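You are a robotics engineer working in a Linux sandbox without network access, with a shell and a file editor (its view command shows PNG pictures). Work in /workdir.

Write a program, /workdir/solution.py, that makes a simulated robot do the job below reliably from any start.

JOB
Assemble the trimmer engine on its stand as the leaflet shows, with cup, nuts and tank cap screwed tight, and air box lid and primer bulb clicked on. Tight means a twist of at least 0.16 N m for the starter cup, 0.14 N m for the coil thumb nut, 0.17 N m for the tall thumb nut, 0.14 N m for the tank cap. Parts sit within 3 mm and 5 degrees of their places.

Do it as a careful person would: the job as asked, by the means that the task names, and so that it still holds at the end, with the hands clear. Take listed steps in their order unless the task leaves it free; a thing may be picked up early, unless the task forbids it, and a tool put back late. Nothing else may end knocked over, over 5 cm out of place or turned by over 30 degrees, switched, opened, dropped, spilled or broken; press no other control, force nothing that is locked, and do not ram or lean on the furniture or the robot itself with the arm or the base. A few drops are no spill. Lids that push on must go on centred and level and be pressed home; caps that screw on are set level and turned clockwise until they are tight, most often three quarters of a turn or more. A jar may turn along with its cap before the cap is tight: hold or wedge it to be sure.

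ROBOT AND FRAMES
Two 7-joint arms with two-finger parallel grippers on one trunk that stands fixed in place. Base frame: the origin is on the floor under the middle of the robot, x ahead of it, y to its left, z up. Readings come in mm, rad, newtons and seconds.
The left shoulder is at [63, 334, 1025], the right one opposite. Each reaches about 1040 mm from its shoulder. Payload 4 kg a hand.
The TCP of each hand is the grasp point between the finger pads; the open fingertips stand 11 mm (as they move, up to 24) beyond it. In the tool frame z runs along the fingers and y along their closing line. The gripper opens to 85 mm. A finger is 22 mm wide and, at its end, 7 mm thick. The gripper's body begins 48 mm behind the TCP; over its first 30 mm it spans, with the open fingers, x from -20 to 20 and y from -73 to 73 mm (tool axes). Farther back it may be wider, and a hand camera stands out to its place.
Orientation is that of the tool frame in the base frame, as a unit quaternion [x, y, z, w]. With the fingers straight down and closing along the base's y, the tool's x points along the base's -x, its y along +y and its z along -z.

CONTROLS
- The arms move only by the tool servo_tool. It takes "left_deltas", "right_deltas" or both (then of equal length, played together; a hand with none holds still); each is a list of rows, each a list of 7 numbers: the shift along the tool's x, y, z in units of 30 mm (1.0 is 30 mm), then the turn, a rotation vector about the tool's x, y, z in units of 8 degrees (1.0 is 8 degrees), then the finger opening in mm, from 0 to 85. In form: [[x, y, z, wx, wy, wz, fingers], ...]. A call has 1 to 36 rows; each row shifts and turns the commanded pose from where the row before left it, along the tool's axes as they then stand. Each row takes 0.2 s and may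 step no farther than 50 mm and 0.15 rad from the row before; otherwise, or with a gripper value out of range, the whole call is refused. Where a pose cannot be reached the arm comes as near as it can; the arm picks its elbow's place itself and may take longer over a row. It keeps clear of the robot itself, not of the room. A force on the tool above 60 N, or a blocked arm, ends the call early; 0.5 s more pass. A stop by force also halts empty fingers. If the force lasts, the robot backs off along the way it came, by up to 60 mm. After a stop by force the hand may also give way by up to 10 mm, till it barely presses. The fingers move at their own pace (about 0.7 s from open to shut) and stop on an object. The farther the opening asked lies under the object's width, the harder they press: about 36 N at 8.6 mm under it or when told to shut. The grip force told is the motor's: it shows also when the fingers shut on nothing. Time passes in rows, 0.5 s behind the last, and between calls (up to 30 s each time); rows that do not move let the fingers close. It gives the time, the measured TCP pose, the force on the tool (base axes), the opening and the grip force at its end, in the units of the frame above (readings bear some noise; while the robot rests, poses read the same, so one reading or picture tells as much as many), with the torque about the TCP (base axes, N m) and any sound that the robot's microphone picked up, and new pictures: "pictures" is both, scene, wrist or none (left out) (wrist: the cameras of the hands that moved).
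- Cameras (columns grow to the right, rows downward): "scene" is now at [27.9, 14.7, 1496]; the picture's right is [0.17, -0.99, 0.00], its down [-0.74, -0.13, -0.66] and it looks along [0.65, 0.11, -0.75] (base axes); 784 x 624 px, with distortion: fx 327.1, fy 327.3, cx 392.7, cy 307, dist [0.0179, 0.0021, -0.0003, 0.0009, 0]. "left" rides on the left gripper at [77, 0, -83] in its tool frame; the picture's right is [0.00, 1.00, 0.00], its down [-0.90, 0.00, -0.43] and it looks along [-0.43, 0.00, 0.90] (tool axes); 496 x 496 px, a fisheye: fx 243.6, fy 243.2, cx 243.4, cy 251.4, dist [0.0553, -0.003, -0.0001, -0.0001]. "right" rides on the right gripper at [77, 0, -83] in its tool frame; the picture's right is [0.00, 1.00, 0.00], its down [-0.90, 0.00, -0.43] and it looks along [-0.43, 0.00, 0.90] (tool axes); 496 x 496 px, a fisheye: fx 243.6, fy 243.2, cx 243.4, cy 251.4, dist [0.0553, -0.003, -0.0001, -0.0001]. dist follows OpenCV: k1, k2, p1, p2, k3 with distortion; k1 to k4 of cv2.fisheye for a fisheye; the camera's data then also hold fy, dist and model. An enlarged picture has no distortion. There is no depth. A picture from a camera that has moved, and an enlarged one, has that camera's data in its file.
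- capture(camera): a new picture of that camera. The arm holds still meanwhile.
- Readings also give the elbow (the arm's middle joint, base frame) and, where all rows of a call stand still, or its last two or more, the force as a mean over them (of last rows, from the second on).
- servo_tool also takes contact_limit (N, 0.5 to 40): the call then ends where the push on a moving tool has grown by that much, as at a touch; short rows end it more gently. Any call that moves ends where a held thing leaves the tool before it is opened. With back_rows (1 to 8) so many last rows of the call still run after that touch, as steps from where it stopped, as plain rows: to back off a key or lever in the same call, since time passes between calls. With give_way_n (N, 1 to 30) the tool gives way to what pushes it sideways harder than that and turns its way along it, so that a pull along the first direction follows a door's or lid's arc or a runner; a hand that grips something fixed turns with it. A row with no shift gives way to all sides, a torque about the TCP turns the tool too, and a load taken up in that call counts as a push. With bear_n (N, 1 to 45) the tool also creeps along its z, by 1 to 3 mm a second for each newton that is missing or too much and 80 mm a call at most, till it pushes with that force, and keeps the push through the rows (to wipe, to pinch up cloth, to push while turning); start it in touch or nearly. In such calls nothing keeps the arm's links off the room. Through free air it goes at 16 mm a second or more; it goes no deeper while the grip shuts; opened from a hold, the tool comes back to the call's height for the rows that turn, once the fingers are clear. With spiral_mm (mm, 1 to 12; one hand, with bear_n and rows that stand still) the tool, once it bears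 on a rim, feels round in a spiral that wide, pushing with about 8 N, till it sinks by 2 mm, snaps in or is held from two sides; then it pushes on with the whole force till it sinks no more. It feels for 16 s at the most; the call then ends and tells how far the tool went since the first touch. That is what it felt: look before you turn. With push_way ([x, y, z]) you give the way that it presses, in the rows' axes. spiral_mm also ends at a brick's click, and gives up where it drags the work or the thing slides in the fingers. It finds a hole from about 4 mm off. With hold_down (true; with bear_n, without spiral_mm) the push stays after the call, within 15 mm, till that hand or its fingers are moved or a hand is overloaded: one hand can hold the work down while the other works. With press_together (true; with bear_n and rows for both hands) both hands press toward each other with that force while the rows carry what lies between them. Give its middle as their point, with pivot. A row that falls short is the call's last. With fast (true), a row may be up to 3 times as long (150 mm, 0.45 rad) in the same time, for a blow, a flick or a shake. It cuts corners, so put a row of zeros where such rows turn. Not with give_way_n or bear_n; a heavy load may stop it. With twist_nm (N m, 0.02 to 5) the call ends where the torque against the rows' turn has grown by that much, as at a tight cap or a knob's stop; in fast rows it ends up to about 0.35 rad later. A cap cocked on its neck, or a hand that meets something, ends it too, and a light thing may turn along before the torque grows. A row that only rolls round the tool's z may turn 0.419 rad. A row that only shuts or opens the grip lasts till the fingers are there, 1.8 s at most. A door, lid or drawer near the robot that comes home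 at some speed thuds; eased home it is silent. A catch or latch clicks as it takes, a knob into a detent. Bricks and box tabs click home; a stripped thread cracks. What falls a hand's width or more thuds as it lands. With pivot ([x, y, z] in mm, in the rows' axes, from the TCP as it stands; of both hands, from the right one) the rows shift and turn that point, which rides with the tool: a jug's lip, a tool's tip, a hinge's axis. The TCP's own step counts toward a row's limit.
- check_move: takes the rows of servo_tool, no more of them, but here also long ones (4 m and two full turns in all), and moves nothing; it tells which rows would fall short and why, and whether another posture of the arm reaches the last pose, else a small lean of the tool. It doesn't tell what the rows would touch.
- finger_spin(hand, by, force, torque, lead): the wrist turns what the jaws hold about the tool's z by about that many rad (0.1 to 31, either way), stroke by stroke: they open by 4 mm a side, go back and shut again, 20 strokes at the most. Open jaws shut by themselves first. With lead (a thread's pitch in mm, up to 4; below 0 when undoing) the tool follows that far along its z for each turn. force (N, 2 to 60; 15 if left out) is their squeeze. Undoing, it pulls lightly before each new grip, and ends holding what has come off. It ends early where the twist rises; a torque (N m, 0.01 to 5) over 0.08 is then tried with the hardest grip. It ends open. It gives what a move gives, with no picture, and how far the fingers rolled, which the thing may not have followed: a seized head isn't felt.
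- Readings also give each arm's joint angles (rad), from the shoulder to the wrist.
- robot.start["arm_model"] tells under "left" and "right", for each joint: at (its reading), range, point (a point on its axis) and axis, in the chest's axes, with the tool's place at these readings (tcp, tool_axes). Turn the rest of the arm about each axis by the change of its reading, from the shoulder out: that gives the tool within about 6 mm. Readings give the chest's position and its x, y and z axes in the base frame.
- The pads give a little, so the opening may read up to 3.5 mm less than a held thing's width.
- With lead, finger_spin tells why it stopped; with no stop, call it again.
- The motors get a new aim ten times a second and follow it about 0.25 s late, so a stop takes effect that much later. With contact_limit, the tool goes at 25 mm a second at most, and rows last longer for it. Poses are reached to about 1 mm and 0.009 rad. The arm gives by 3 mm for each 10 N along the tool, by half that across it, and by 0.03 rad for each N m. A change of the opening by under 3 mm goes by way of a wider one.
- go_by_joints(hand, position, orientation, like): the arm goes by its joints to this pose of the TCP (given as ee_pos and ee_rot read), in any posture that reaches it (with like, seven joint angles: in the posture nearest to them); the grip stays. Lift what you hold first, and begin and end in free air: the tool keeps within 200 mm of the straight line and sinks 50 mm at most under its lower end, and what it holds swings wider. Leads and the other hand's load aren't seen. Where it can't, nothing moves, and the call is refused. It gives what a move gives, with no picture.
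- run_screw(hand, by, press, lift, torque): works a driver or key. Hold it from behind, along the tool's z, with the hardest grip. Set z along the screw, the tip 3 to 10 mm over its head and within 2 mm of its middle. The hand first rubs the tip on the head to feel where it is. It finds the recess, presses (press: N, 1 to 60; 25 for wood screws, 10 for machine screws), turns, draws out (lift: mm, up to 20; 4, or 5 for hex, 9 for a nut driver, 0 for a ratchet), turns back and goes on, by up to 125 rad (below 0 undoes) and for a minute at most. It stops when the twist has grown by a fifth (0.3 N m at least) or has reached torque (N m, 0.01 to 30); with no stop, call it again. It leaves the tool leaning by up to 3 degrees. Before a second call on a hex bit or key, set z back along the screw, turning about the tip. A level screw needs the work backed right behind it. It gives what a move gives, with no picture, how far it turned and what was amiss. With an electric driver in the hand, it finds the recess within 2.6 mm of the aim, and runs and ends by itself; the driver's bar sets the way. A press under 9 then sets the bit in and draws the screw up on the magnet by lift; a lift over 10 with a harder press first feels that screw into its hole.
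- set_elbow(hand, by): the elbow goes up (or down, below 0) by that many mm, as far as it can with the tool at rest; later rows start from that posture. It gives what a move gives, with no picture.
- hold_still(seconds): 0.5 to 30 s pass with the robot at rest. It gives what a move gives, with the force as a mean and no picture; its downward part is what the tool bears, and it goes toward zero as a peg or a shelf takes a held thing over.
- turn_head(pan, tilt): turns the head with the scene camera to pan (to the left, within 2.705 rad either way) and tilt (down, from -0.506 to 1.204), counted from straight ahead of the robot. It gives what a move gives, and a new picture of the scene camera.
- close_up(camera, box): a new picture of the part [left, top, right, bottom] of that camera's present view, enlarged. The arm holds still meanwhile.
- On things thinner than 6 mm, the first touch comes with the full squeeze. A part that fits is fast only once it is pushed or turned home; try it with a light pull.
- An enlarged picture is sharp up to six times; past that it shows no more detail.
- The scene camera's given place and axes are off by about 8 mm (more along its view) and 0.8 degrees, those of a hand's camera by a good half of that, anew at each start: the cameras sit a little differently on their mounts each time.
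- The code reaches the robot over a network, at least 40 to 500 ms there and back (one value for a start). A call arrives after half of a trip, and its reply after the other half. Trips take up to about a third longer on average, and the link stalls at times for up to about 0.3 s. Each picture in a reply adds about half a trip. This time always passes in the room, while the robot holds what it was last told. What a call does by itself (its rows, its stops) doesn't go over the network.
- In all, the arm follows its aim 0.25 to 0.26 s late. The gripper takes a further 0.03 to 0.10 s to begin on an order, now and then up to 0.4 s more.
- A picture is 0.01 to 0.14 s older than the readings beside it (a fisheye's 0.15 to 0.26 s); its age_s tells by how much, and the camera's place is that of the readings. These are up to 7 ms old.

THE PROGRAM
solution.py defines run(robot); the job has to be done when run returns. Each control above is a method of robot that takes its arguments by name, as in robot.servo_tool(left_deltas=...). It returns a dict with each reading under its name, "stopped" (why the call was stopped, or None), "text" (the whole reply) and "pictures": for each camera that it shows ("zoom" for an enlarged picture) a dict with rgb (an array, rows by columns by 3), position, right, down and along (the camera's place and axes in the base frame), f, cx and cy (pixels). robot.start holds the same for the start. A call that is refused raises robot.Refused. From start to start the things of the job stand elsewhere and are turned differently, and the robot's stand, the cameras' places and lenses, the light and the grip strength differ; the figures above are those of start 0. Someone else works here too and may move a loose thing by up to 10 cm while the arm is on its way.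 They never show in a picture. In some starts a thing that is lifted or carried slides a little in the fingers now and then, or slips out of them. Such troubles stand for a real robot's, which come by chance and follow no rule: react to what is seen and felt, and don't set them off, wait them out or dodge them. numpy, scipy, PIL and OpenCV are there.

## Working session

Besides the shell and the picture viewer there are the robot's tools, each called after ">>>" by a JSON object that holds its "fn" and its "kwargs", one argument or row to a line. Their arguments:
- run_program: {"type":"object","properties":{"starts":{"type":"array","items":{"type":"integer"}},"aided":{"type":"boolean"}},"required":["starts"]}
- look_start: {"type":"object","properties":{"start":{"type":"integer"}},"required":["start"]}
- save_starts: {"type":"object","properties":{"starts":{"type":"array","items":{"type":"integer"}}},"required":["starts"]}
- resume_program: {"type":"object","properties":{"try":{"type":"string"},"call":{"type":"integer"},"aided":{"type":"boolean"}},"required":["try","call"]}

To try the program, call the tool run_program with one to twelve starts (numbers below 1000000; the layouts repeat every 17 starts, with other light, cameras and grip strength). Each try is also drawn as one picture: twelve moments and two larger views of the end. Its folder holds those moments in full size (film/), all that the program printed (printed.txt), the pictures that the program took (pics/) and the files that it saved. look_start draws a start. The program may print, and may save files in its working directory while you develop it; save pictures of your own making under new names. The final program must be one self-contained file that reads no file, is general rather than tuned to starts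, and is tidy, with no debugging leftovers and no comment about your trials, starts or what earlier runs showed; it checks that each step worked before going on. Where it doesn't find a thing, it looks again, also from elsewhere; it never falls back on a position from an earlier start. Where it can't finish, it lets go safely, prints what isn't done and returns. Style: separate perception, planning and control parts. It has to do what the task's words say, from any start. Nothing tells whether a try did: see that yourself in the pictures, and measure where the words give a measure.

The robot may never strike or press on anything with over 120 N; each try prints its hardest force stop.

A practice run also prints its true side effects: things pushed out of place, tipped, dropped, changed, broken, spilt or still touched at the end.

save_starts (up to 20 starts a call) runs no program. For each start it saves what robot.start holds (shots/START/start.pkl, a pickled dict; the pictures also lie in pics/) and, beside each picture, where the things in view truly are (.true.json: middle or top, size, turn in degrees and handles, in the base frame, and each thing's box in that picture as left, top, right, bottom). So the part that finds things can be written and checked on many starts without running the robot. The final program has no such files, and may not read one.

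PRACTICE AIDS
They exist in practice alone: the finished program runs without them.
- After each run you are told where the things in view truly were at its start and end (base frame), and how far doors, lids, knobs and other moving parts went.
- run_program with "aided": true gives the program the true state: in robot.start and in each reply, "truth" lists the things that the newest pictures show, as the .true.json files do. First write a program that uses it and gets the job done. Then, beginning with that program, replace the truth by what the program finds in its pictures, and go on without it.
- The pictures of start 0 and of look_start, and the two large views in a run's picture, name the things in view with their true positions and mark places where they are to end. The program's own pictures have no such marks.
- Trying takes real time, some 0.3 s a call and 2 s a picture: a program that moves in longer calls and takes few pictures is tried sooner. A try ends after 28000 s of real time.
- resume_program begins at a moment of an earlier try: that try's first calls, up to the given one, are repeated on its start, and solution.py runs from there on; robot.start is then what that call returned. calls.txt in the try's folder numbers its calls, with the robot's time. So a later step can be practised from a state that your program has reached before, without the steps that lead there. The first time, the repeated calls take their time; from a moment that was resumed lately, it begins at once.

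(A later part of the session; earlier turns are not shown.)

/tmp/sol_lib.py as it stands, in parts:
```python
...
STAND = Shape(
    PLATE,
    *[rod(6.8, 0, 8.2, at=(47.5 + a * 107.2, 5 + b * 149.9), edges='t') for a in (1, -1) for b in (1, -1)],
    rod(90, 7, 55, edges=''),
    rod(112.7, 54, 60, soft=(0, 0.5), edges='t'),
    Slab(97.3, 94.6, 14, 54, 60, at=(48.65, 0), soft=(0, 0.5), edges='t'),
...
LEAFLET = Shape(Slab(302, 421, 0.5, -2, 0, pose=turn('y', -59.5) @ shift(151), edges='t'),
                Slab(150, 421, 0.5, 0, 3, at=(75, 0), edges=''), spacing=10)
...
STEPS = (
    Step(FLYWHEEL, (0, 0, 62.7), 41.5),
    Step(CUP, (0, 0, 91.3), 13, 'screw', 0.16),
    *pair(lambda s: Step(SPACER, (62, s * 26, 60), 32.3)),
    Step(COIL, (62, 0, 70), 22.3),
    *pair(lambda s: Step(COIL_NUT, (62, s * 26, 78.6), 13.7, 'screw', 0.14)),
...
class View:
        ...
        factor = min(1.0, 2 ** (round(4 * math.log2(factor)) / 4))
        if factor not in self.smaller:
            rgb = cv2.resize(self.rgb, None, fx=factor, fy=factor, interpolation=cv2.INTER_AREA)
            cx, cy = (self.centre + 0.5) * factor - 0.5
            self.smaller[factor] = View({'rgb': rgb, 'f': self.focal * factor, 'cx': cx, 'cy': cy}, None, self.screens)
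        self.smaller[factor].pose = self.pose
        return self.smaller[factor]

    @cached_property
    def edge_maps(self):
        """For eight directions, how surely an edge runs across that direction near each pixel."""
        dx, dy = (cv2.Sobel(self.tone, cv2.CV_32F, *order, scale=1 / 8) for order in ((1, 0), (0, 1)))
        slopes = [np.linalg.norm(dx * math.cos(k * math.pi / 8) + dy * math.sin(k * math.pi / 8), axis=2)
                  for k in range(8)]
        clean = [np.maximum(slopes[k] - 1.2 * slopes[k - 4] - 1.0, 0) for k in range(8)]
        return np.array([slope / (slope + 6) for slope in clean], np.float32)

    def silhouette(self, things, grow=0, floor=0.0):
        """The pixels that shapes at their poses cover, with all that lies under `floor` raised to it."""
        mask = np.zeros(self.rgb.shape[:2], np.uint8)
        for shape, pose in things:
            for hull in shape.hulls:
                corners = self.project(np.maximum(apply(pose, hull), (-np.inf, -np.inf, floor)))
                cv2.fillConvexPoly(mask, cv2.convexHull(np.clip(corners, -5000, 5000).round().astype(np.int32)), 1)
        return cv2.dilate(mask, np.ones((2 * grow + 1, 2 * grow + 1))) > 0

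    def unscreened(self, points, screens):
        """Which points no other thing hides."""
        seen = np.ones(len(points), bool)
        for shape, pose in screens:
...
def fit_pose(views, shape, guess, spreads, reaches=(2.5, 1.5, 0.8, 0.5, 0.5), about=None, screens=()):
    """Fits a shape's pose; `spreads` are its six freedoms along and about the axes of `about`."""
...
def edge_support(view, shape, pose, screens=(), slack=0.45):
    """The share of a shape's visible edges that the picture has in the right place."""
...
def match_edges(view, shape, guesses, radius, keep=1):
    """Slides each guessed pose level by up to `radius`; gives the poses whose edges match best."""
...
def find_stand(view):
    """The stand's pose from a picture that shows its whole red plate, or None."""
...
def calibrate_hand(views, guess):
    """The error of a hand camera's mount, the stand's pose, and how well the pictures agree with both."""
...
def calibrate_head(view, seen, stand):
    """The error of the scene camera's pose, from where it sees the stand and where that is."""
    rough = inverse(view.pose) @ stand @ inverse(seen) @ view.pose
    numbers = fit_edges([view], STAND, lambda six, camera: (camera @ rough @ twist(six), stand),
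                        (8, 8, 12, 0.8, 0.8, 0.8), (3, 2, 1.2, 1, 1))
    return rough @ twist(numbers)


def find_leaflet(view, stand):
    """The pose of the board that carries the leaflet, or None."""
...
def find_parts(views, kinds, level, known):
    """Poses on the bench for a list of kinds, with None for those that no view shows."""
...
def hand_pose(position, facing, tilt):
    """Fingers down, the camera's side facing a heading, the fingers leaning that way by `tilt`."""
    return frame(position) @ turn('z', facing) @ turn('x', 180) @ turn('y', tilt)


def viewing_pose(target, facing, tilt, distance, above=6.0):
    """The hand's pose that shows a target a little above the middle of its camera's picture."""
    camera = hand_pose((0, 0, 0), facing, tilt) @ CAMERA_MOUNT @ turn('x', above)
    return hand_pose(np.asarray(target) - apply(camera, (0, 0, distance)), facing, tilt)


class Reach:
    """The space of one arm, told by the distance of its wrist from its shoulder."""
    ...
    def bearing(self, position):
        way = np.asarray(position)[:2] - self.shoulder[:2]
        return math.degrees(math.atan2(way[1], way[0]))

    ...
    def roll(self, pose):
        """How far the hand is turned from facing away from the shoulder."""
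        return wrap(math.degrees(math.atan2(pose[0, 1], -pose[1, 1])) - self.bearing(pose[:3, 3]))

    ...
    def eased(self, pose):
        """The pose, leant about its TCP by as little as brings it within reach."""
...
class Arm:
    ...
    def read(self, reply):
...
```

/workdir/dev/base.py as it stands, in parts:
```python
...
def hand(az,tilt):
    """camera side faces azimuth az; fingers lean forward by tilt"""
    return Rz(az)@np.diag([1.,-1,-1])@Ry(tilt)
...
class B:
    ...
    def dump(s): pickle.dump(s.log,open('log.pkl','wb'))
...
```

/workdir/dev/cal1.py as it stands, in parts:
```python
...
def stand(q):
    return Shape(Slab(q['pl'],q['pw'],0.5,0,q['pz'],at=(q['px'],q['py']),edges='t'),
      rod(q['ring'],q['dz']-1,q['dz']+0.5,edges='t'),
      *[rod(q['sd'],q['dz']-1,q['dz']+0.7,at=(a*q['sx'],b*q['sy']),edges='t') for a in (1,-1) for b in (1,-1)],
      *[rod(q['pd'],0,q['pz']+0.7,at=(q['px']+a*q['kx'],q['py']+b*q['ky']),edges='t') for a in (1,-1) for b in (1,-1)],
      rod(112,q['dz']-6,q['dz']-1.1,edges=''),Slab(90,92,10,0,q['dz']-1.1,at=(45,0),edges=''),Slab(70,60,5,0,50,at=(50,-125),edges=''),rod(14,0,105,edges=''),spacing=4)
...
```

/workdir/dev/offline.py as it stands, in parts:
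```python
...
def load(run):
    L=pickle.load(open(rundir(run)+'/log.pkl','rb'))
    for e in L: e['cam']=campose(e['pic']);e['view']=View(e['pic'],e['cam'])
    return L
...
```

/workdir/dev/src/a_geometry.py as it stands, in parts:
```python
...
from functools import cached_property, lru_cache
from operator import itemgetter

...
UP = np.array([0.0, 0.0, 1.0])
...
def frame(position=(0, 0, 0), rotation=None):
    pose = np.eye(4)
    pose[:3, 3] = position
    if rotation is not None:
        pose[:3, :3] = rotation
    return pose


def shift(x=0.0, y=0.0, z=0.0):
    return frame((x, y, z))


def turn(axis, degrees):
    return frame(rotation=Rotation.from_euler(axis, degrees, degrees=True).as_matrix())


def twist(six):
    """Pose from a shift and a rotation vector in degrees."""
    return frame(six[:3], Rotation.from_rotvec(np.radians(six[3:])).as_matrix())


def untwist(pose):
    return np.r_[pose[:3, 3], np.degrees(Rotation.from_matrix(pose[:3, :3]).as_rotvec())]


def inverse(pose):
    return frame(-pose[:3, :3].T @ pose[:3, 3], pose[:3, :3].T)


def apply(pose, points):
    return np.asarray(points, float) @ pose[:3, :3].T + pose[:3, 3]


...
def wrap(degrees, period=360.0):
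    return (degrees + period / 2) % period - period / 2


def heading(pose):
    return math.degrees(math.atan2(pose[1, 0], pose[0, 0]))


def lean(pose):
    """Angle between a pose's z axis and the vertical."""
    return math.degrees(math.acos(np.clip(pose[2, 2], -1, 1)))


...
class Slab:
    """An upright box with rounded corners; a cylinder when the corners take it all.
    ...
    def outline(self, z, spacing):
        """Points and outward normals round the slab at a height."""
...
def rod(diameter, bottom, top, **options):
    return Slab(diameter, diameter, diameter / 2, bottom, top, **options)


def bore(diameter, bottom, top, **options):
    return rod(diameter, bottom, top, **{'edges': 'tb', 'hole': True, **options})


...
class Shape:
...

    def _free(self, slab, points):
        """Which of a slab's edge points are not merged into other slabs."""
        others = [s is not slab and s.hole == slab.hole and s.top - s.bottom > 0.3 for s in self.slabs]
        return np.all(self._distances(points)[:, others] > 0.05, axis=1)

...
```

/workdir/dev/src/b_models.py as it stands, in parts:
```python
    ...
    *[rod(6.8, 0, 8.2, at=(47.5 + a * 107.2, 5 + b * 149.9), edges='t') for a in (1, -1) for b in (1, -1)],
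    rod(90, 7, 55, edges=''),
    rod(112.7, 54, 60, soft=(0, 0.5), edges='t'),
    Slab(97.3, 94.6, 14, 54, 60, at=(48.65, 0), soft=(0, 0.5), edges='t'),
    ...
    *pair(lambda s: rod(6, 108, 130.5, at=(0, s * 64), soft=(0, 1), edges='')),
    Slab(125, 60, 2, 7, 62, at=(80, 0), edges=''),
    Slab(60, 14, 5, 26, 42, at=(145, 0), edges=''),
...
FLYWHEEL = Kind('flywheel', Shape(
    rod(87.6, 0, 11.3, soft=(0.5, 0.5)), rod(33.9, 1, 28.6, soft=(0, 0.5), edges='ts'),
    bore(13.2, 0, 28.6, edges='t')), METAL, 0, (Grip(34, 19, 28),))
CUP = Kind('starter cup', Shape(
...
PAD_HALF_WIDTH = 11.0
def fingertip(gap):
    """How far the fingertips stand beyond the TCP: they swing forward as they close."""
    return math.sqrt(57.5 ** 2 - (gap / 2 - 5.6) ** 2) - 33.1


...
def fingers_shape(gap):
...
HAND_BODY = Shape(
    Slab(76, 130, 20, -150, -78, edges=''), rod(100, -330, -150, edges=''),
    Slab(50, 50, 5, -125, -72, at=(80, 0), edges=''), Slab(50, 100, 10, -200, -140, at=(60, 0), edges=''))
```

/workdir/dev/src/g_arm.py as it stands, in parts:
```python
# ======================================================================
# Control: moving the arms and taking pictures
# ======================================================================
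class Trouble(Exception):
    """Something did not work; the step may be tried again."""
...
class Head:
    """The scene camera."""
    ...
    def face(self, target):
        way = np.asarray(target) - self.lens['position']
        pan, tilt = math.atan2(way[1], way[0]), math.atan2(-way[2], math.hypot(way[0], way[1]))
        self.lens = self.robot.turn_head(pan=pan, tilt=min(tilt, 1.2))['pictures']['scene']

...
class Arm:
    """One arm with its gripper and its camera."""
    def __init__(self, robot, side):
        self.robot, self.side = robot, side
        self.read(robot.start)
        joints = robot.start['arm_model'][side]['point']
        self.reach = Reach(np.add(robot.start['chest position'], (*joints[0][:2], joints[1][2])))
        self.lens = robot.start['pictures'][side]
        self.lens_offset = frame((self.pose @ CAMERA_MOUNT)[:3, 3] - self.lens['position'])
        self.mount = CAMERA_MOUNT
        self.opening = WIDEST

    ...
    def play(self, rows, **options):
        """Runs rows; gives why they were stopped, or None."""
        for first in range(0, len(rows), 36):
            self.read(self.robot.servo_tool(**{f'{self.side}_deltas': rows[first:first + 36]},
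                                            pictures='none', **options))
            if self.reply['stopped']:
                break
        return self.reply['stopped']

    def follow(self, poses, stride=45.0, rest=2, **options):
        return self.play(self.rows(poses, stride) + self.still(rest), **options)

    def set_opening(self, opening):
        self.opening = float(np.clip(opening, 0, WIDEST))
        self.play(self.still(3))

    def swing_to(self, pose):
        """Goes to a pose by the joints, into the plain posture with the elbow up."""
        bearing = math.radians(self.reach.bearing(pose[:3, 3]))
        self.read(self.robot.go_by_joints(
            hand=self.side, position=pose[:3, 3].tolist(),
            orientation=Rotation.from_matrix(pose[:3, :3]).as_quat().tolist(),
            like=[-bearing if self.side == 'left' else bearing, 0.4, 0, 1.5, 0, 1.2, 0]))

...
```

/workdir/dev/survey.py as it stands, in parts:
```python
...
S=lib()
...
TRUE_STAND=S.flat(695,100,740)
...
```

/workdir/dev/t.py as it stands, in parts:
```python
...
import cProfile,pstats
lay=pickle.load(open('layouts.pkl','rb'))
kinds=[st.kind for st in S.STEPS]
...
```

View /workdir/dev/m.png

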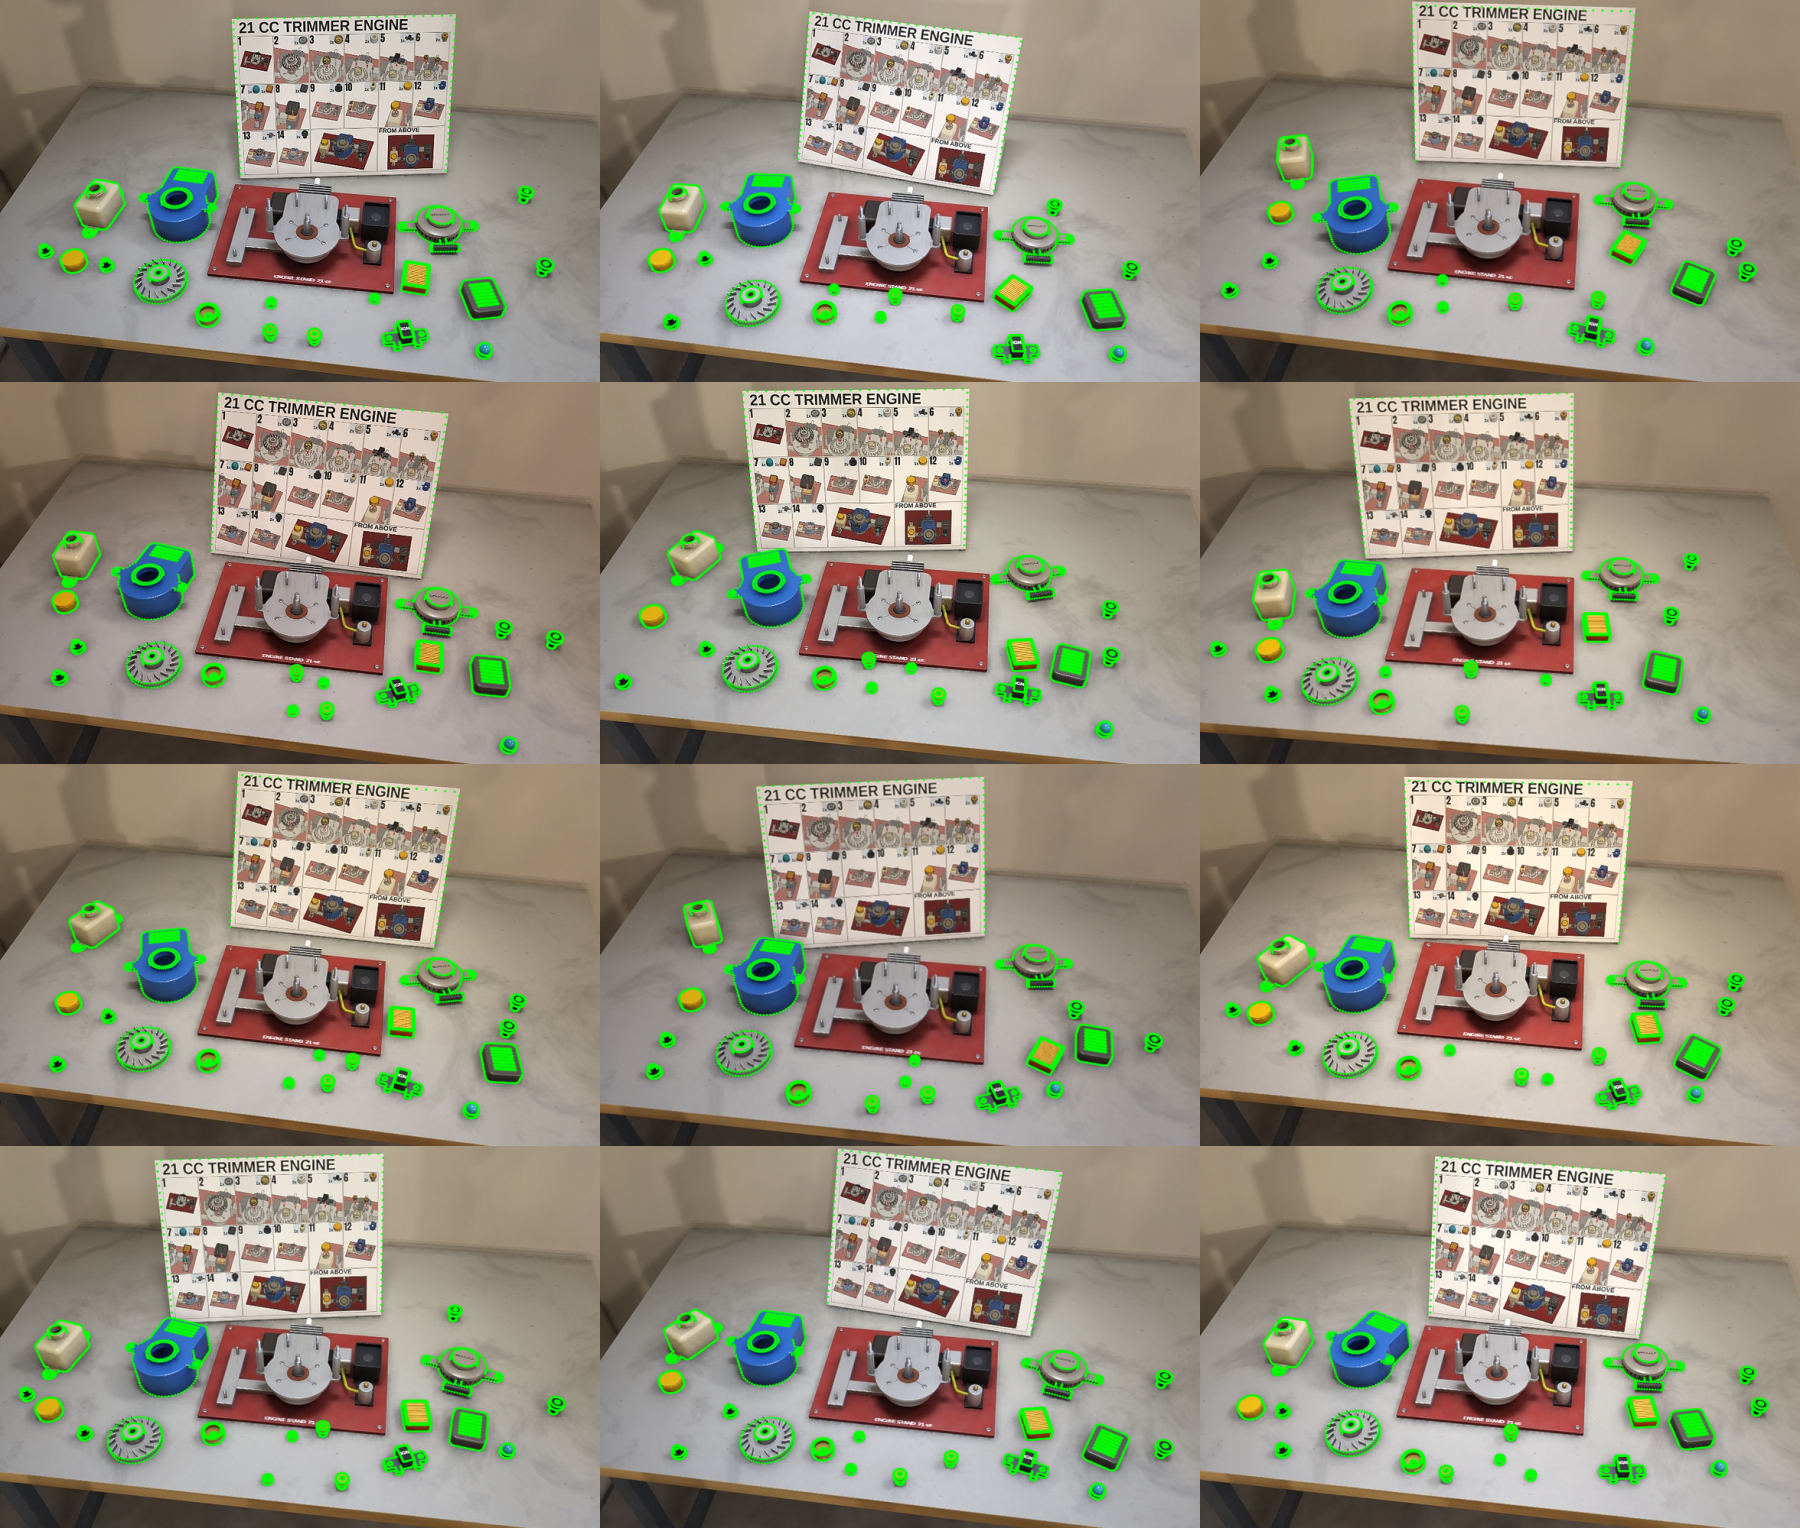

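```bash
cd /workdir/dev; python3 - <<'E'
s=open('src/a_geometry.py').read()
s=s.replace('''    def _free(self, slab, points):''','''    @cached_property
    def cloud(self):
        """Points all over the sides and the underside."""
        points = []
        for slab in self.solids:
            spacing = 3.0 + 0.03 * max(slab.core.max(), slab.corner)
            layers = np.linspace(slab.bottom, slab.top, int((slab.top - slab.bottom) / 14) + 2)
            points += [slab.outline(z, spacing)[0] for z in layers]
            rim = points[-len(layers)]
            rings = int((slab.core.min() + slab.corner) / 7)
            points += [(rim + (rim.mean(axis=0) - rim) * k / rings)[::k] for k in range(1, rings + 1)]
        return np.vstack(points)

    def _free(self, slab, points):''')
open('src/a_geometry.py','w').write(s)
s=open('src/b_models.py').read()
s=s.replace("rod(87.6, 0, 11.3, soft=(0.5, 0.5)), rod(33.9","rod(87.6, 0, 11.3, soft=(0.5, 0.5)), rod(78, 1, 17, edges=''), rod(33.9")
s=s.replace("rod(33.9, 1, 28.6, soft=(0, 0.5), edges='ts'),\n    bore(13.2","\n    rod(33.9, 1, 28.6, soft=(0, 0.5), edges='ts'), bore(13.2").replace("edges=''), \n","edges=''),\n")
open('src/b_models.py','w').write(s)
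E
cat > src/f_plan.py <<'E'


class Relief:
    """The height of whatever stands on the bench, on a millimetre grid round the stand."""

    HALF = np.array([450, 800])

    def __init__(self, things, stand):
        self.corner = stand[:2, 3] - self.HALF
        grid = np.full(2 * self.HALF[::-1], stand[2, 3], np.float32)
        layers = []
        for shape, pose in things:
            for hull in shape.hulls:
                points = apply(pose, hull)
                layers += [(z, points[points[:, 2] > z - 12, :2])
                           for z in np.arange(points[:, 2].max(), points[:, 2].min(), -12)]
        for z, points in sorted(layers, key=first):
            cv2.fillConvexPoly(grid, cv2.convexHull((points - self.corner).round().astype(np.int32)), float(z))
        self.grids = {0: grid}

    def rise(self, points, margin):
        """How far points have to go up to be over all that lies within a margin of them."""
        if margin not in self.grids:
            disc = cv2.getStructuringElement(cv2.MORPH_ELLIPSE, (2 * margin + 1,) * 2)
            self.grids[margin] = cv2.dilate(self.grids[0], disc)
        x, y = np.clip((points[:, :2] - self.corner).round().astype(int), 0, 2 * self.HALF - 1).T
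        return float((self.grids[margin][y, x] - points[:, 2]).max())

    def room(self, pose, gaps):
        """The free room (up to 6 mm) beside the fingers of a hand at these openings; 0 if it touches."""
        if self.rise(apply(pose, HAND_BODY.cloud), 6) > -6:
            return 0
        fingers = apply(pose, np.vstack([fingers_shape(round(gap)).cloud for gap in gaps]))
        return next((margin for margin in (6, 4, 2, 1) if self.rise(fingers, margin) < -0.5), 0)


def grasp_pose(grip, facing, tilt):
    """The hand's pose in the frame of a part that it holds."""
    sine, cosine = math.sin(math.radians(tilt)), math.cos(math.radians(tilt))
    touch = (min(grip.low + PAD_HALF_WIDTH * sine, grip.high - 3) + grip.high) / 2
    aside = -min(PAD_HALF_WIDTH * sine, 4.0) if grip.high - grip.low < 12 else 0.0
    depth = fingertip(grip.width) - (touch - grip.low - (PAD_HALF_WIDTH + aside) * sine) / cosine
    return hand_pose((*grip.at, touch), facing, tilt) @ shift(-aside, 0, -depth)


@dataclass
class Plan:
    """How a part gets to its seat: the arm's side, the grip, the hand's pose on the part, the part's last pose."""
    side: str
    grip: Grip
    grasp: np.ndarray
    seat: np.ndarray


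APPROACH_ROOM, RELEASE_ROOM = 11.0, 7.0
HOVER = 40.0
STROKE = 90.0


def awkwardness(reach, relief, pose, gaps, rise):
    """The cost of working at a pose and coming to it from above; infinite where that can't be done."""
    margin = min(reach.margin(pose), reach.margin(shift(z=rise) @ pose))
    room = margin >= 0 and relief.room(pose, gaps)
    if not room:
        return math.inf
    return (reach.roll(pose) / 25) ** 2 + max(0.0, 25 - margin) / 3 + 1.5 * (6 - room) ** 2


def plan_step(step, pose, stand, relief, reaches):
    """The handiest way to take a part from a pose to its seat, or None."""
    kind, seat = step.kind, stand @ shift(*step.seat)
    sweep = (0, STROKE / 3, 2 * STROKE / 3, STROKE) if step.fix == 'screw' else (0,)
    best, lowest = None, math.inf
    for (side, reach), grip, tilt in product(reaches.items(), kind.grips, range(8, 45, 4)):
        base = tilt / 1.5 + 6 * kind.grips.index(grip)
        if base >= lowest or reach.margin(hand_pose(pose[:3, 3] + HOVER * UP, reach.bearing(pose[:3, 3]), tilt)) < -15:
            continue

        @lru_cache(maxsize=None)
        def placing(facing):
            return np.mean([awkwardness(reach, relief, seat @ grasp_pose(grip, facing - turned, tilt),
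                                        (grip.width, grip.width + RELEASE_ROOM), step.entry + 12) for turned in sweep])

        for facing in range(0, 360, 10) if grip.heading is None else (grip.heading, grip.heading + 180):
            grasp = grasp_pose(grip, facing, tilt)
            cost = base + awkwardness(reach, relief, pose @ grasp, (grip.width, grip.width + APPROACH_ROOM), HOVER)
            for yaw in range(0, 360, kind.period or 10) if cost < lowest else ():
                if cost + placing((facing + yaw) % 360) < lowest:
                    lowest = cost + placing((facing + yaw) % 360)
                    best = Plan(side, grip, grasp, seat @ turn('z', yaw))
    return best


def plan_path(reach, relief, start, end, load):
    """Poses that lead up, across at the least safe height, and down; `load` are points that ride on the hand."""
    across = reach.between(start, end)
    height = max(start[2, 3], end[2, 3])
    for _ in range(3):
        path = [reach.eased(shift(z=height - pose[2, 3]) @ pose) for pose in (start, *across)]
        between = [a @ twist(untwist(inverse(a) @ b) * share) for a, b in zip(path, path[1:]) for share in (0.33, 0.67)]
        rise = max(relief.rise(apply(pose, load), 14) for pose in path + between) + 10
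        if rise < 1:
            break
        height += rise
    return [*path, end]
E
sed -i 's/^from operator import itemgetter/from itertools import product\nfrom operator import itemgetter/' src/a_geometry.py
cat > tplan.py <<'E'
from survey import *
import time,sys
lay=pickle.load(open('layouts.pkl','rb'))
reaches={'left':S.Reach((60,330,1025)),'right':S.Reach((60,-330,1025))}
print(len(S.HAND_BODY.cloud),len(S.fingers_shape(20).cloud))
for s in (range(17) if len(sys.argv)<2 else map(int,sys.argv[1:])):
    lf,P=lay[s]; P=list(P); t0=time.time(); o=[]
    for i,st in enumerate(S.STEPS):
        things=[(S.STAND,TRUE_STAND),(S.LEAFLET,lf)]+[(x.kind.shape,p) for j,(x,p) in enumerate(zip(S.STEPS,P)) if j!=i]
        rel=S.Relief(things,TRUE_STAND)
        pl=S.plan_step(st,P[i],TRUE_STAND,rel,reaches)
        if pl is None: o.append('%s NONE'%st.kind.name); P[i]=TRUE_STAND@S.shift(*st.seat); continue
        a,b=P[i]@pl.grasp,pl.seat@pl.grasp; r=reaches[pl.side]; w=pl.grip.width
        o.append('%s %s%d t%d r%d/%d m%d/%d'%(st.kind.name.split()[-1][:4],pl.side[0],st.kind.grips.index(pl.grip),round(180-S.lean(a)),r.roll(a),r.roll(b),rel.room(a,(w,w+11)),rel.room(b,(w,w+7))))
        P[i]=pl.seat
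    print(s,'%.0fs'%(time.time()-t0),' | '.join(o))
E
python3 tplan.py 0 7 9
```

```text
2620 1229
0 4s flyw l0 t8 r-1/9 m6/6 | cup l0 t8 r0/50 m6/6 | coil spacer NONE | coil spacer NONE | coil l0 t12 r55/18 m6/1 | nut l0 t12 r3/46 m6/6 | nut l0 t12 r0/40 m6/6 | bulb r0 t8 r3/13 m6/6 | filt r0 t16 r-26/-24 m6/6 | lid r0 t16 r1/-24 m6/4 | moun l0 t8 r-1/-1 m6/2 | moun l0 t8 r-1/0 m6/2 | tank l1 t8 r-1/29 m6/6 | cap l0 t8 r2/49 m6/4 | cove l0 t8 r-16/9 m6/6 | star r0 t20 r12/-14 m6/6 | nut r0 t32 r-1/42 m6/6 | nut r0 t16 r-1/40 m6/6
7 4s flyw l0 t8 r-1/9 m6/6 | cup l0 t8 r1/50 m6/6 | coil spacer NONE | coil spacer NONE | coil l0 t12 r62/18 m6/1 | nut l0 t12 r-4/46 m6/6 | nut l0 t12 r1/40 m6/6 | bulb r0 t8 r2/13 m6/6 | filt l0 t20 r13/26 m6/6 | lid r0 t16 r-13/-24 m6/4 | moun l0 t8 r3/-1 m6/2 | moun l0 t8 r4/0 m6/2 | tank l1 t32 r5/0 m6/6 | cap l0 t8 r-2/49 m6/4 | cove l0 t8 r-15/9 m6/6 | star r0 t28 r5/-24 m6/6 | nut r0 t32 r0/42 m6/6 | nut r0 t16 r0/40 m6/6
9 4s flyw l0 t8 r-2/9 m6/6 | cup l0 t8 r0/50 m6/6 | coil spacer NONE | coil spacer NONE | coil l0 t12 r61/18 m6/1 | nut l0 t12 r4/46 m6/6 | nut l0 t20 r16/40 m6/6 | bulb r0 t8 r1/13 m6/6 | filt r0 t16 r-13/-24 m6/6 | lid r0 t16 r-21/-24 m6/4 | moun l0 t8 r-3/-1 m6/2 | moun l0 t8 r-2/0 m6/2 | tank l1 t8 r-10/29 m6/6 | cap l0 t8 r0/49 m6/4 | cove l0 t8 r-13/19 m6/6 | star r0 t20 r6/-4 m6/6 | nut r0 t32 r0/42 m6/6 | nut r0 t36 r0/40 m6/6
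```

```bash
cd /workdir/dev; python3 - <<'E'
s=open('src/b_models.py').read()
s=s.replace("Slab(125, 60, 2, 7, 62, at=(80, 0), edges=''),","Slab(44, 60, 2, 7, 62, at=(120.5, 0), edges=''),")
open('src/b_models.py','w').write(s)
E
python3 tplan.py | sed 's/ m6\/6//g' | cut -c1-420
```

```text
2620 1229
0 4s flyw l0 t8 r-1/9 | cup l0 t8 r0/50 | spac l0 t8 r0/6 m6/4 | spac l0 t24 r32/10 m6/4 | coil l0 t12 r55/18 m6/1 | nut l0 t12 r3/46 | nut l0 t12 r0/40 | bulb r0 t8 r3/13 | filt r0 t16 r-26/-24 | lid r0 t16 r1/-24 m6/4 | moun l0 t8 r-1/-1 m6/2 | moun l0 t8 r-1/0 m6/2 | tank l1 t8 r-1/29 | cap l0 t8 r2/49 m6/4 | cove l0 t8 r-16/9 | star r0 t20 r12/-14 | nut r0 t32 r-1/42 | nut r0 t16 r-1/40
1 4s flyw l0 t8 r0/9 | cup l0 t8 r3/50 | spac l0 t8 r3/6 m6/4 | spac l0 t24 r13/10 m2/4 | coil l0 t12 r51/18 m6/1 | nut l0 t12 r2/46 | nut l0 t12 r3/40 | bulb r0 t8 r2/13 | filt l0 t20 r1/26 | lid r0 t16 r5/-24 m6/4 | moun l0 t8 r-4/-1 m6/2 | moun l0 t8 r-1/0 m6/2 | tank l1 t8 r-23/0 | cap l0 t8 r1/49 m6/4 | cove l0 t8 r-7/9 | star r0 t20 r9/-14 | nut r0 t32 r-2/42 | nut r0 t24 r0/40
2 4s flyw l0 t8 r0/9 | cup l0 t8 r2/50 | spac l0 t8 r0/6 m6/4 | spac l0 t32 r16/-20 m6/2 | coil l0 t12 r34/18 m6/1 | nut l0 t12 r0/46 | nut l0 t12 r-2/40 | bulb r0 t8 r0/13 | filt r0 t16 r-42/-24 | lid r0 t16 r-30/-24 m6/4 | moun l0 t8 r0/-1 m6/2 | moun l0 t8 r-4/0 m6/2 | tank l1 t24 r-4/0 | cap l0 t8 r-3/49 m6/4 | cove l0 t8 r-1/0 | star r0 t24 r10/-14 | nut r0 t32 r0/42 | nut r0 t16 r1/40
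3 3s flyw l0 t8 r0/9 | cup l0 t8 r1/50 | spac l0 t8 r-2/6 m6/4 | spac l0 t12 r-1/0 m6/4 | coil l0 t12 r61/18 m6/1 | nut l0 t12 r2/46 | nut l0 t12 r4/40 | bulb r0 t8 r0/13 | filt r0 t16 r-20/-24 | lid r0 t16 r-9/-24 m6/4 | moun l0 t8 r3/-1 m6/2 | moun l0 t8 r-3/0 m6/2 | tank l1 t20 r-26/0 | cap l0 t8 r2/49 m6/4 | cove l0 t8 r-13/19 | star r0 t20 r4/-14 | nut r0 t32 r1/42 | nut r0 t16 r4/40
4 4s flyw l0 t8 r0/9 | cup l0 t8 r3/50 | spac l0 t8 r1/6 m6/4 | spac l0 t24 r25/10 m1/4 | coil l0 t12 r34/18 m6/1 | nut l0 t12 r1/46 | nut l0 t12 r-1/40 | bulb r0 t8 r-1/13 | filt r0 t16 r-8/-24 | lid r0 t16 r-25/-24 m6/4 | moun l0 t8 r-3/-1 m6/2 | moun l0 t8 r0/0 m6/2 | tank l1 t20 r-7/39 | cap l0 t8 r0/49 m6/4 | cove l0 t8 r3/0 | star r0 t28 r13/-24 | nut r0 t32 r-4/42 | nut r0 t16 r3/40
5 3s flyw l0 t8 r-1/9 | cup l0 t8 r0/50 | spac l0 t8 r-2/6 m6/4 | spac l0 t20 r32/10 m6/4 | coil l0 t12 r44/18 m6/1 | nut l0 t12 r4/46 | nut l0 t12 r1/40 | bulb r0 t8 r1/13 | filt r0 t16 r-14/-24 m4/6 | lid r0 t16 r-25/-24 m6/4 | moun l0 t8 r-1/-1 m6/2 | moun l0 t8 r-1/0 m6/2 | tank l1 t8 r-10/0 | cap l0 t8 r-3/49 m6/4 | cove l0 t8 r-14/9 | star r0 t28 r8/-14 | nut r0 t32 r-3/42 | nut r0 t16 r1/40
6 3s flyw l0 t8 r-1/9 | cup l0 t8 r1/50 | spac l0 t8 r-3/6 m6/4 | spac l0 t24 r27/10 m6/4 | coil l0 t12 r27/18 m6/1 | nut l0 t12 r1/46 | nut l0 t12 r2/40 | bulb r0 t8 r4/13 | filt r1 t32 r70/66 | lid r0 t16 r-3/-24 m6/4 | moun l0 t8 r0/-1 m6/2 | moun l0 t8 r2/0 m6/2 | tank l1 t24 r-9/39 | cap l0 t8 r2/49 m6/4 | cove l0 t8 r-4/0 | star r0 t20 r13/-24 | nut r0 t32 r-2/42 | nut r0 t16 r4/40
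7 4s flyw l0 t8 r-1/9 | cup l0 t8 r1/50 | spac l0 t8 r-3/6 m6/4 | spac l0 t32 r26/-20 m2/2 | coil l0 t12 r62/18 m6/1 | nut l0 t12 r-4/46 | nut l0 t12 r1/40 | bulb r0 t8 r2/13 | filt l0 t20 r13/26 | lid r0 t16 r-13/-24 m6/4 | moun l0 t8 r3/-1 m6/2 | moun l0 t8 r4/0 m6/2 | tank l1 t32 r5/0 | cap l0 t8 r-2/49 m6/4 | cove l0 t8 r-15/9 | star r0 t28 r5/-24 | nut r0 t32 r0/42 | nut r0 t16 r0/40
8 3s flyw l0 t8 r0/9 | cup l0 t8 r1/50 | spac l0 t8 r-13/6 m6/4 | spac l0 t12 r3/0 m6/4 | coil l0 t12 r63/18 m6/1 | nut l0 t12 r0/46 | nut l0 t12 r-3/40 | bulb r0 t8 r0/13 | filt r0 t16 r-3/-24 | lid r0 t16 r-37/-24 m6/4 | moun l0 t8 r0/-1 m6/2 | moun l0 t8 r-2/0 m6/2 | tank l1 t8 r-20/29 | cap l0 t8 r2/49 m6/4 | cove l0 t8 r-19/9 | star r0 t20 r11/-14 | nut r0 t32 r0/42 | nut r0 t16 r-1/40
9 4s flyw l0 t8 r-2/9 | cup l0 t8 r0/50 | spac l0 t8 r4/6 m6/4 | spac l0 t12 r23/0 m6/4 | coil l0 t12 r61/18 m6/1 | nut l0 t12 r4/46 | nut l0 t20 r16/40 | bulb r0 t8 r1/13 | filt r0 t16 r-13/-24 | lid r0 t16 r-21/-24 m6/4 | moun l0 t8 r-3/-1 m6/2 | moun l0 t8 r-2/0 m6/2 | tank l1 t8 r-10/29 | cap l0 t8 r0/49 m6/4 | cove l0 t8 r-13/19 | star r0 t20 r6/-4 | nut r0 t32 r0/42 | nut r0 t36 r0/40
10 3s flyw l0 t8 r0/9 | cup l0 t8 r1/50 | spac l0 t8 r-13/6 m6/4 | spac l0 t12 r-1/0 m6/4 | coil l0 t12 r25/18 m6/1 | nut l0 t12 r-2/46 | nut l0 t12 r2/40 | bulb r0 t8 r-3/13 | filt r0 t16 r-5/-24 | lid r0 t16 r-33/-24 m6/4 | moun l0 t8 r4/-1 m6/2 | moun l0 t8 r2/0 m6/2 | tank l1 t12 r-14/39 | cap l0 t8 r1/49 m6/4 | cove l0 t8 r-17/9 | star r0 t20 r6/-4 | nut r0 t32 r1/42 | nut r0 t16 r0/40
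11 4s flyw l0 t8 r0/9 | cup l0 t8 r3/50 | spac l0 t8 r2/6 m6/4 | spac l0 t12 r-3/0 m6/4 | coil l0 t12 r48/18 m6/1 | nut l0 t12 r0/46 | nut l0 t16 r5/40 | bulb r0 t8 r3/13 | filt r0 t16 r-4/-24 | lid r0 t16 r5/-24 m6/4 | moun l0 t8 r-2/-1 m6/2 | moun l0 t8 r-3/0 m6/2 | tank l1 t8 r1/29 | cap l0 t8 r1/49 m6/4 | cove l0 t8 r-24/19 | star r0 t20 r10/-14 | nut r0 t32 r1/42 | nut r0 t16 r1/40
12 4s flyw l0 t8 r1/9 | cup l0 t8 r3/50 | spac l0 t8 r-1/6 m6/4 | spac l0 t12 r2/0 m6/4 | coil l0 t12 r67/18 m6/1 | nut l0 t12 r-3/46 | nut l0 t12 r1/40 | bulb r0 t8 r1/13 | filt l0 t20 r-2/26 | lid r0 t16 r1/-24 m6/4 | moun l0 t8 r-3/-1 m6/2 | moun l0 t8 r0/0 m6/2 | tank l1 t20 r9/39 | cap l0 t8 r0/49 m6/4 | cove l0 t8 r-6/9 | star r0 t20 r3/-4 | nut r0 t32 r0/42 | nut r0 t16 r-3/40
13 4s flyw l0 t8 r-2/9 | cup l0 t8 r1/50 | spac l0 t16 r7/-3 m6/4 | spac l0 t32 r10/-20 m2/2 | coil l0 t12 r33/18 m6/1 | nut l0 t12 r-2/46 | nut l0 t16 r-2/40 | bulb r0 t8 r-1/13 | filt r0 t20 r4/-24 | lid r0 t16 r-42/-24 m6/4 | moun l0 t8 r1/-1 m6/2 | moun l0 t8 r0/0 m6/2 | tank l1 t8 r-20/29 | cap l0 t8 r3/49 m6/4 | cove l0 t8 r-13/9 | star r0 t24 r14/-34 | nut r0 t32 r0/42 | nut r0 t16 r0/40
14 3s flyw l0 t8 r1/9 | cup l0 t8 r10/50 | spac l0 t8 r-3/6 m6/4 | spac l0 t12 r-2/0 m6/4 | coil l0 t12 r63/18 m6/1 | nut l0 t12 r1/46 | nut l0 t12 r23/40 | bulb r0 t8 r3/13 | filt r0 t16 r-25/-24 | lid r0 t16 r-28/-24 m6/4 | moun l0 t8 r-1/-1 m6/2 | moun l0 t8 r-1/0 m6/2 | tank l1 t20 r-7/39 | cap l0 t8 r1/49 m6/4 | cove l0 t8 r-3/9 | star r0 t20 r7/-4 | nut r0 t32 r1/42 | nut r0 t16 r-2/40
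15 3s flyw l0 t8 r-3/9 | cup l0 t8 r-1/50 | spac l0 t8 r4/6 m6/4 | spac l0 t32 r28/-20 m2/2 | coil l0 t12 r37/18 m6/1 | nut l0 t12 r-1/46 | nut l0 t12 r-4/40 | bulb r0 t8 r4/13 | filt r0 t16 r-15/-24 | lid r0 t16 r-2/-24 m6/4 | moun l0 t8 r0/-1 m6/2 | moun l0 t8 r-4/0 m6/2 | tank l1 t24 r5/0 | cap l0 t8 r2/49 m6/4 | cove l0 t8 r0/9 | star r0 t20 r7/-14 | nut r0 t32 r-2/42 | nut r0 t16 r0/40
16 3s flyw l0 t8 r-2/9 | cup l0 t8 r0/50 | spac l0 t8 r-28/6 m6/4 | spac l0 t12 r-2/0 m6/4 | coil l0 t12 r45/18 m6/1 | nut l0 t12 r-4/46 | nut l0 t12 r0/40 | bulb r0 t8 r0/13 | filt r0 t16 r-20/-24 m4/6 | lid r0 t16 r6/-24 m6/4 | moun l0 t8 r-3/-1 m6/2 | moun l0 t8 r-3/0 m6/2 | tank l1 t8 r-13/29 | cap l0 t8 r2/49 m6/4 | cove l0 t8 r-15/19 | star r0 t20 r11/-4 | nut r0 t32 r-2/42 | nut r0 t16 r-1/40
```

```bash
cd /workdir/dev; python3 - <<'E'
s=open('src/g_arm.py').read()
s=s.replace("for first in range(0, len(rows), 36):","for begin in range(0, len(rows), 36):").replace("rows[first:first + 36]","rows[begin:begin + 36]")
s=s.replace("""        joints = robot.start['arm_model'][side]['point']""","""        joints = robot.start['arm_model'][side]['point']""")
s=s.replace('''    def set_opening(self''','''    def home_in(self, pose, within=0.6, tries=3):
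        """Goes to a nearby pose and corrects the small error with which moves end."""
        for _ in range(tries):
            miss = untwist(inverse(pose) @ self.pose)
            if np.linalg.norm((self.position - pose[:3, 3])[:2]) < within and np.abs(miss).max() < 1.5:
                break
            self.follow([pose if np.abs(miss[3:]).max() > 0.7 else frame(pose[:3, 3], self.pose[:3, :3])], 12, rest=3)

    def down(self):
        """The way down in the tool's axes."""
        return (-self.pose[2, :3]).tolist()

    def set_opening(self''')
s=s.replace("def follow(self, poses, stride=45.0, rest=2,","def follow(self, poses, stride=45.0, rest=4,")
open('src/g_arm.py','w').write(s)
E
cat > src/h_skills.py <<'E'


@dataclass(eq=False)
class Part:
    """A part of the kit, its step, and its pose as last seen (None: not known)."""
    step: Step
    pose: np.ndarray = None
    done: bool = False

    @property
    def kind(self):
        return self.step.kind


class Workplace:
    """The robot at its bench: what it knows of the things there, and how it gets about."""

    def __init__(self, robot):
        self.head = Head(robot)
        self.arms = {side: Arm(robot, side) for side in ('left', 'right')}
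        self.parts = [Part(step) for step in STEPS]
        self.stand = self.leaflet = None

    @property
    def level(self):
        return self.stand[2, 3]

    def things(self, without=()):
        """Shapes and poses of all that is known to stand on the bench."""
        things = [(STAND, self.stand), (LEAFLET, self.leaflet)]
        things += [(part.kind.shape, part.pose) for part in self.parts if part not in without]
        return [thing for thing in things if thing[1] is not None]

    def relief(self, without=()):
        return Relief(self.things(without), self.stand)

    @staticmethod
    def rest_pose(arm):
        outward = np.sign(arm.reach.shoulder[1])
        return hand_pose(arm.reach.shoulder + (270, outward * 230, 5), outward * 40, 10)

    def travel(self, arm, pose, relief, load=None):
        """Takes a hand to a pose over whatever is in the way."""
        points = [HAND_BODY.cloud, fingers_shape(round(arm.gap)).cloud, fingers_shape(round(arm.opening)).cloud]
        path = plan_path(arm.reach, relief, arm.pose, pose, np.vstack(points + ([] if load is None else [load])))
        stopped = arm.follow(path, 40)
        if stopped:
            raise Trouble(f'the {arm.side} arm was stopped on its way: {stopped}')

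    def park(self, arm):
        if np.linalg.norm(arm.position - self.rest_pose(arm)[:3, 3]) > 30:
            self.travel(arm, self.rest_pose(arm), self.relief())

    def get_ready(self):
        """Clears the view, finds the stand and the leaflet, and calibrates the cameras on the stand."""
        for arm in self.arms.values():
            arm.swing_to(self.rest_pose(arm))
        ahead = np.array([700.0, 50.0, 780.0])
        self.head.face(ahead)
        wide = self.head.look(ahead, 520)
        seen = find_stand(wide)
        self.stand, self.leaflet = seen, find_leaflet(wide, seen)
        close = self.head.look(apply(seen, STAND.middle), 240)
        stands = [self.calibrate(arm) for arm in self.arms.values()]
        self.stand = stands[0] @ twist(untwist(inverse(stands[0]) @ stands[1]) / 2)
        self.head.correction = calibrate_head(close, seen, self.stand)
        wide.pose = wide.pose @ self.head.correction
        self.leaflet = find_leaflet(wide, self.stand)
        self.survey(self.parts)

    def calibrate(self, arm):
        """Looks at the stand from four sides; corrects the hand's camera and gives the stand's pose."""
        target, views = apply(self.stand, (30, 0, 50)), []
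        for aside, tilt, distance in ((0, 28, 270), (-50, 38, 255), (0, 52, 280), (50, 38, 255)):
            pose = viewing_pose(target, arm.reach.bearing(target) + aside, tilt, distance)
            arm.follow([arm.reach.eased(between) for between in arm.reach.between(arm.pose, pose)], rest=6)
            views.append(arm.look(target, 175))
        error, stand, support = calibrate_hand(views, self.stand)
        arm.mount = arm.mount @ error
        note('calibrated', arm.side, untwist(error), stand[:3, 3], heading(stand), support)
        self.park(arm)
        return stand

    def survey(self, parts):
        """Looks for parts on the bench with the scene camera."""
        views = [self.head.look(apply(self.stand, (-10, y, 10)), 235) for y in (-320, 0, 320)]
        poses = find_parts(views, [part.kind for part in parts], self.level, self.things(without=parts))
        for part, pose in zip(parts, poses):
            part.pose = pose


class Handling:
    """One attempt to bring a part to its seat and make it fast."""

    def __init__(self, place, part):
        self.place, self.part, self.step, self.shape = place, part, part.step, part.kind.shape
        self.relief = place.relief(without=[part])
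        self.plan = plan_step(part.step, part.pose, place.stand, self.relief,
                              {side: arm.reach for side, arm in place.arms.items()})
        if self.plan is None:
            raise Trouble('no hand can take it to its seat')
        self.arm, self.width = place.arms[self.plan.side], self.plan.grip.width
        self.hold = inverse(self.plan.grasp)

    @property
    def carried(self):
        return self.arm.pose @ self.hold

    @property
    def height(self):
        """How far the held part is over its seat."""
        return self.carried[2, 3] - self.plan.seat[2, 3]

    def look(self, pose):
        return self.arm.look(apply(pose, self.shape.middle), 1.1 * self.shape.size + 12)

    def fit_on_bench(self, view, guess):
        others = self.place.things(without=[self.part])
        guess = (match_edges(view, self.shape, [guess], 5) or [guess])[0]
        pose = fit_pose([view], self.shape, guess, (2, 2, 0, 0, 0, 4 * bool(self.part.kind.period)), screens=others)
        return pose, edge_support(view, self.shape, pose, others)

    def pick(self):
        arm, part = self.arm, self.part
        for other in self.place.arms.values():
            if other is not arm:
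                self.place.park(other)
        arm.opening = self.width + APPROACH_ROOM
        over = shift(z=max(HOVER, self.shape.height - self.plan.grip.low + 14))
        self.place.travel(arm, over @ part.pose @ self.plan.grasp, self.place.relief())
        pose, support = self.fit_on_bench(self.look(part.pose), part.pose)
        note('seen', (pose - part.pose)[:2, 3], wrap(heading(pose) - heading(part.pose)), support)
        if support < 0.5:
            raise Trouble('it is not where it was')
        part.pose = pose
        grasp = pose @ self.plan.grasp
        arm.follow([shift(z=self.plan.grip.high - self.plan.grip.low + 4) @ grasp], 15, rest=2)
        stopped = arm.follow([grasp], 5, rest=1, contact_limit=8)
        note('down', stopped, arm.position - grasp[:3, 3])
        arm.set_opening(self.width - 9)
        pose, support = self.fit_on_bench(self.look(pose), pose)
        self.hold = inverse(arm.pose) @ pose
        note('gripped', arm.gap, arm.force, untwist(self.plan.grasp @ self.hold), support)

    def check_hold(self):
        view = self.look(self.carried)
        touch = self.carried @ shift(*self.plan.grip.at, (self.plan.grip.low + self.plan.grip.high) / 2)
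        about = frame(touch[:3, 3], self.arm.pose[:3, :3])
        pose = fit_pose([view], self.shape, self.carried, (2, 0.2, 1, 0.3, 3, 0), about=about)
        note('hold', untwist(inverse(about) @ pose @ inverse(self.carried) @ about), edge_support(view, self.shape, pose), self.arm.gap)

    def over_seat(self, height):
        return shift(z=height) @ self.plan.seat @ inverse(self.hold)

    def carry(self):
        self.part.pose = None
        self.place.travel(self.arm, self.over_seat(self.step.entry + 12), self.relief, apply(self.hold, self.shape.cloud))
        self.check_hold()

    def state(self, name, stopped=None):
        note(name, stopped and stopped[:60], 'at', untwist(inverse(self.plan.seat) @ self.carried), 'F', self.arm.force, 'M', self.arm.moment, self.arm.gap)

    def insert(self):
        arm = self.arm
        arm.home_in(self.over_seat(self.step.entry + 3))
        self.state('aimed')
        stopped = arm.follow([shift(z=-self.height - 2) @ arm.pose], 4, rest=2, contact_limit=8)
        self.state('lowered', stopped)

    def release(self):
        arm = self.arm
        self.part.pose = self.plan.seat
        arm.set_opening(self.width + RELEASE_ROOM)
        arm.follow([shift(z=45) @ arm.pose], 12)
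        view = self.look(self.plan.seat)
        pose = fit_pose([view], self.shape, self.plan.seat, (1, 1, 3, 1, 1, 2 * bool(self.part.kind.period)))
        note('released', untwist(inverse(self.plan.seat) @ pose), edge_support(view, self.shape, pose))
        self.part.done = True
E
cat > harness.py <<'E'


# ---- dev harness ----
import pickle, copyreg, traceback, time as _time
np.set_printoptions(suppress=True, precision=2, linewidth=200)
def fmt(a):
    if isinstance(a,(float,np.floating)): return '%.2f'%a
    if isinstance(a,np.ndarray): return '['+' '.join('%.2f'%v if abs(v)<1 else '%.1f'%v for v in a.ravel())+']'
    return str(a)
def note(*a):
    line='%d: '%Spy.count+' '.join(fmt(x) for x in a)
    open('notes.txt','a').write(line+'\n')
class Spy:
    count=0; robot=None; pics=0
    def __getattr__(self,name):
        if name.startswith('__'): raise AttributeError(name)
        f=getattr(Spy.robot,name)
        if not callable(f) or isinstance(f,type): return f
        def call(**k):
            r=f(**k); Spy.count+=1
            brief={a:(('%d rows'%len(b)) if a.endswith('deltas') else b) for a,b in k.items() if a not in('pictures',)}
            open('calls.log','a').write('#%d %s %s\n%s\n'%(Spy.count,name,brief,r.get('text','')))
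            return r
        return call
def save_state(name,obj):
    pickle.dump((Spy.count,obj),open(f'state_{name}.pkl','wb')); note('== state',name,'call',Spy.count)
def load_state(run,name):
    import glob
    d=glob.glob(f'/workdir/runs/{run}')[0]
    class U(pickle.Unpickler):
        def find_class(self,m,n):
            return globals()[n] if n in globals() and not m.startswith(('numpy','builtins','scipy')) else super().find_class(m,n)
    Spy.count,obj=U(open(f'{d}/state_{name}.pkl','rb')).load(); return obj
def _step(i): return STEPS[i]
def _kind(i): return STEPS[i].kind
def _shape(i): return STEPS[i].kind.shape
copyreg.pickle(Step,lambda s:(_step,(STEPS.index(s),)))
_look=Arm.look
def _logged_look(self,target,radius):
    v=_look(self,target,radius)
    pickle.dump(dict(rgb=v.rgb,f=v.focal,cx=v.centre[0],cy=v.centre[1],pose=v.pose,tool=self.pose,gap=self.gap),open('v%03d.pkl'%Spy.count,'wb'))
    return v
Arm.look=_logged_look
E
cat > x1.py <<'E'
def run(robot):
    Spy.robot=robot
    place=Workplace(Spy()); place.get_ready(); save_state('0',place)
    for i,part in enumerate(place.parts[:2]):
        h=Handling(place,part); note(part.kind.name,h.plan.side)
        h.pick(); h.carry(); h.insert()
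        if i==0: h.release(); save_state('1',place)
    save_state('cup',(place,h.hold,h.plan))
E
cat build.py; python3 build.py harness.py x1.py && python3 -c "import sys;sys.path.insert(0,'/workdir');import solution"
```

```text
import sys,glob
src=''.join(open(f).read() for f in sorted(glob.glob('/workdir/dev/src/*.py')))
for t in sys.argv[1:]: src+='\n\n'+open('/workdir/dev/'+t).read()
open('/workdir/solution.py','w').write(src)
compile(src,'solution.py','exec')
```

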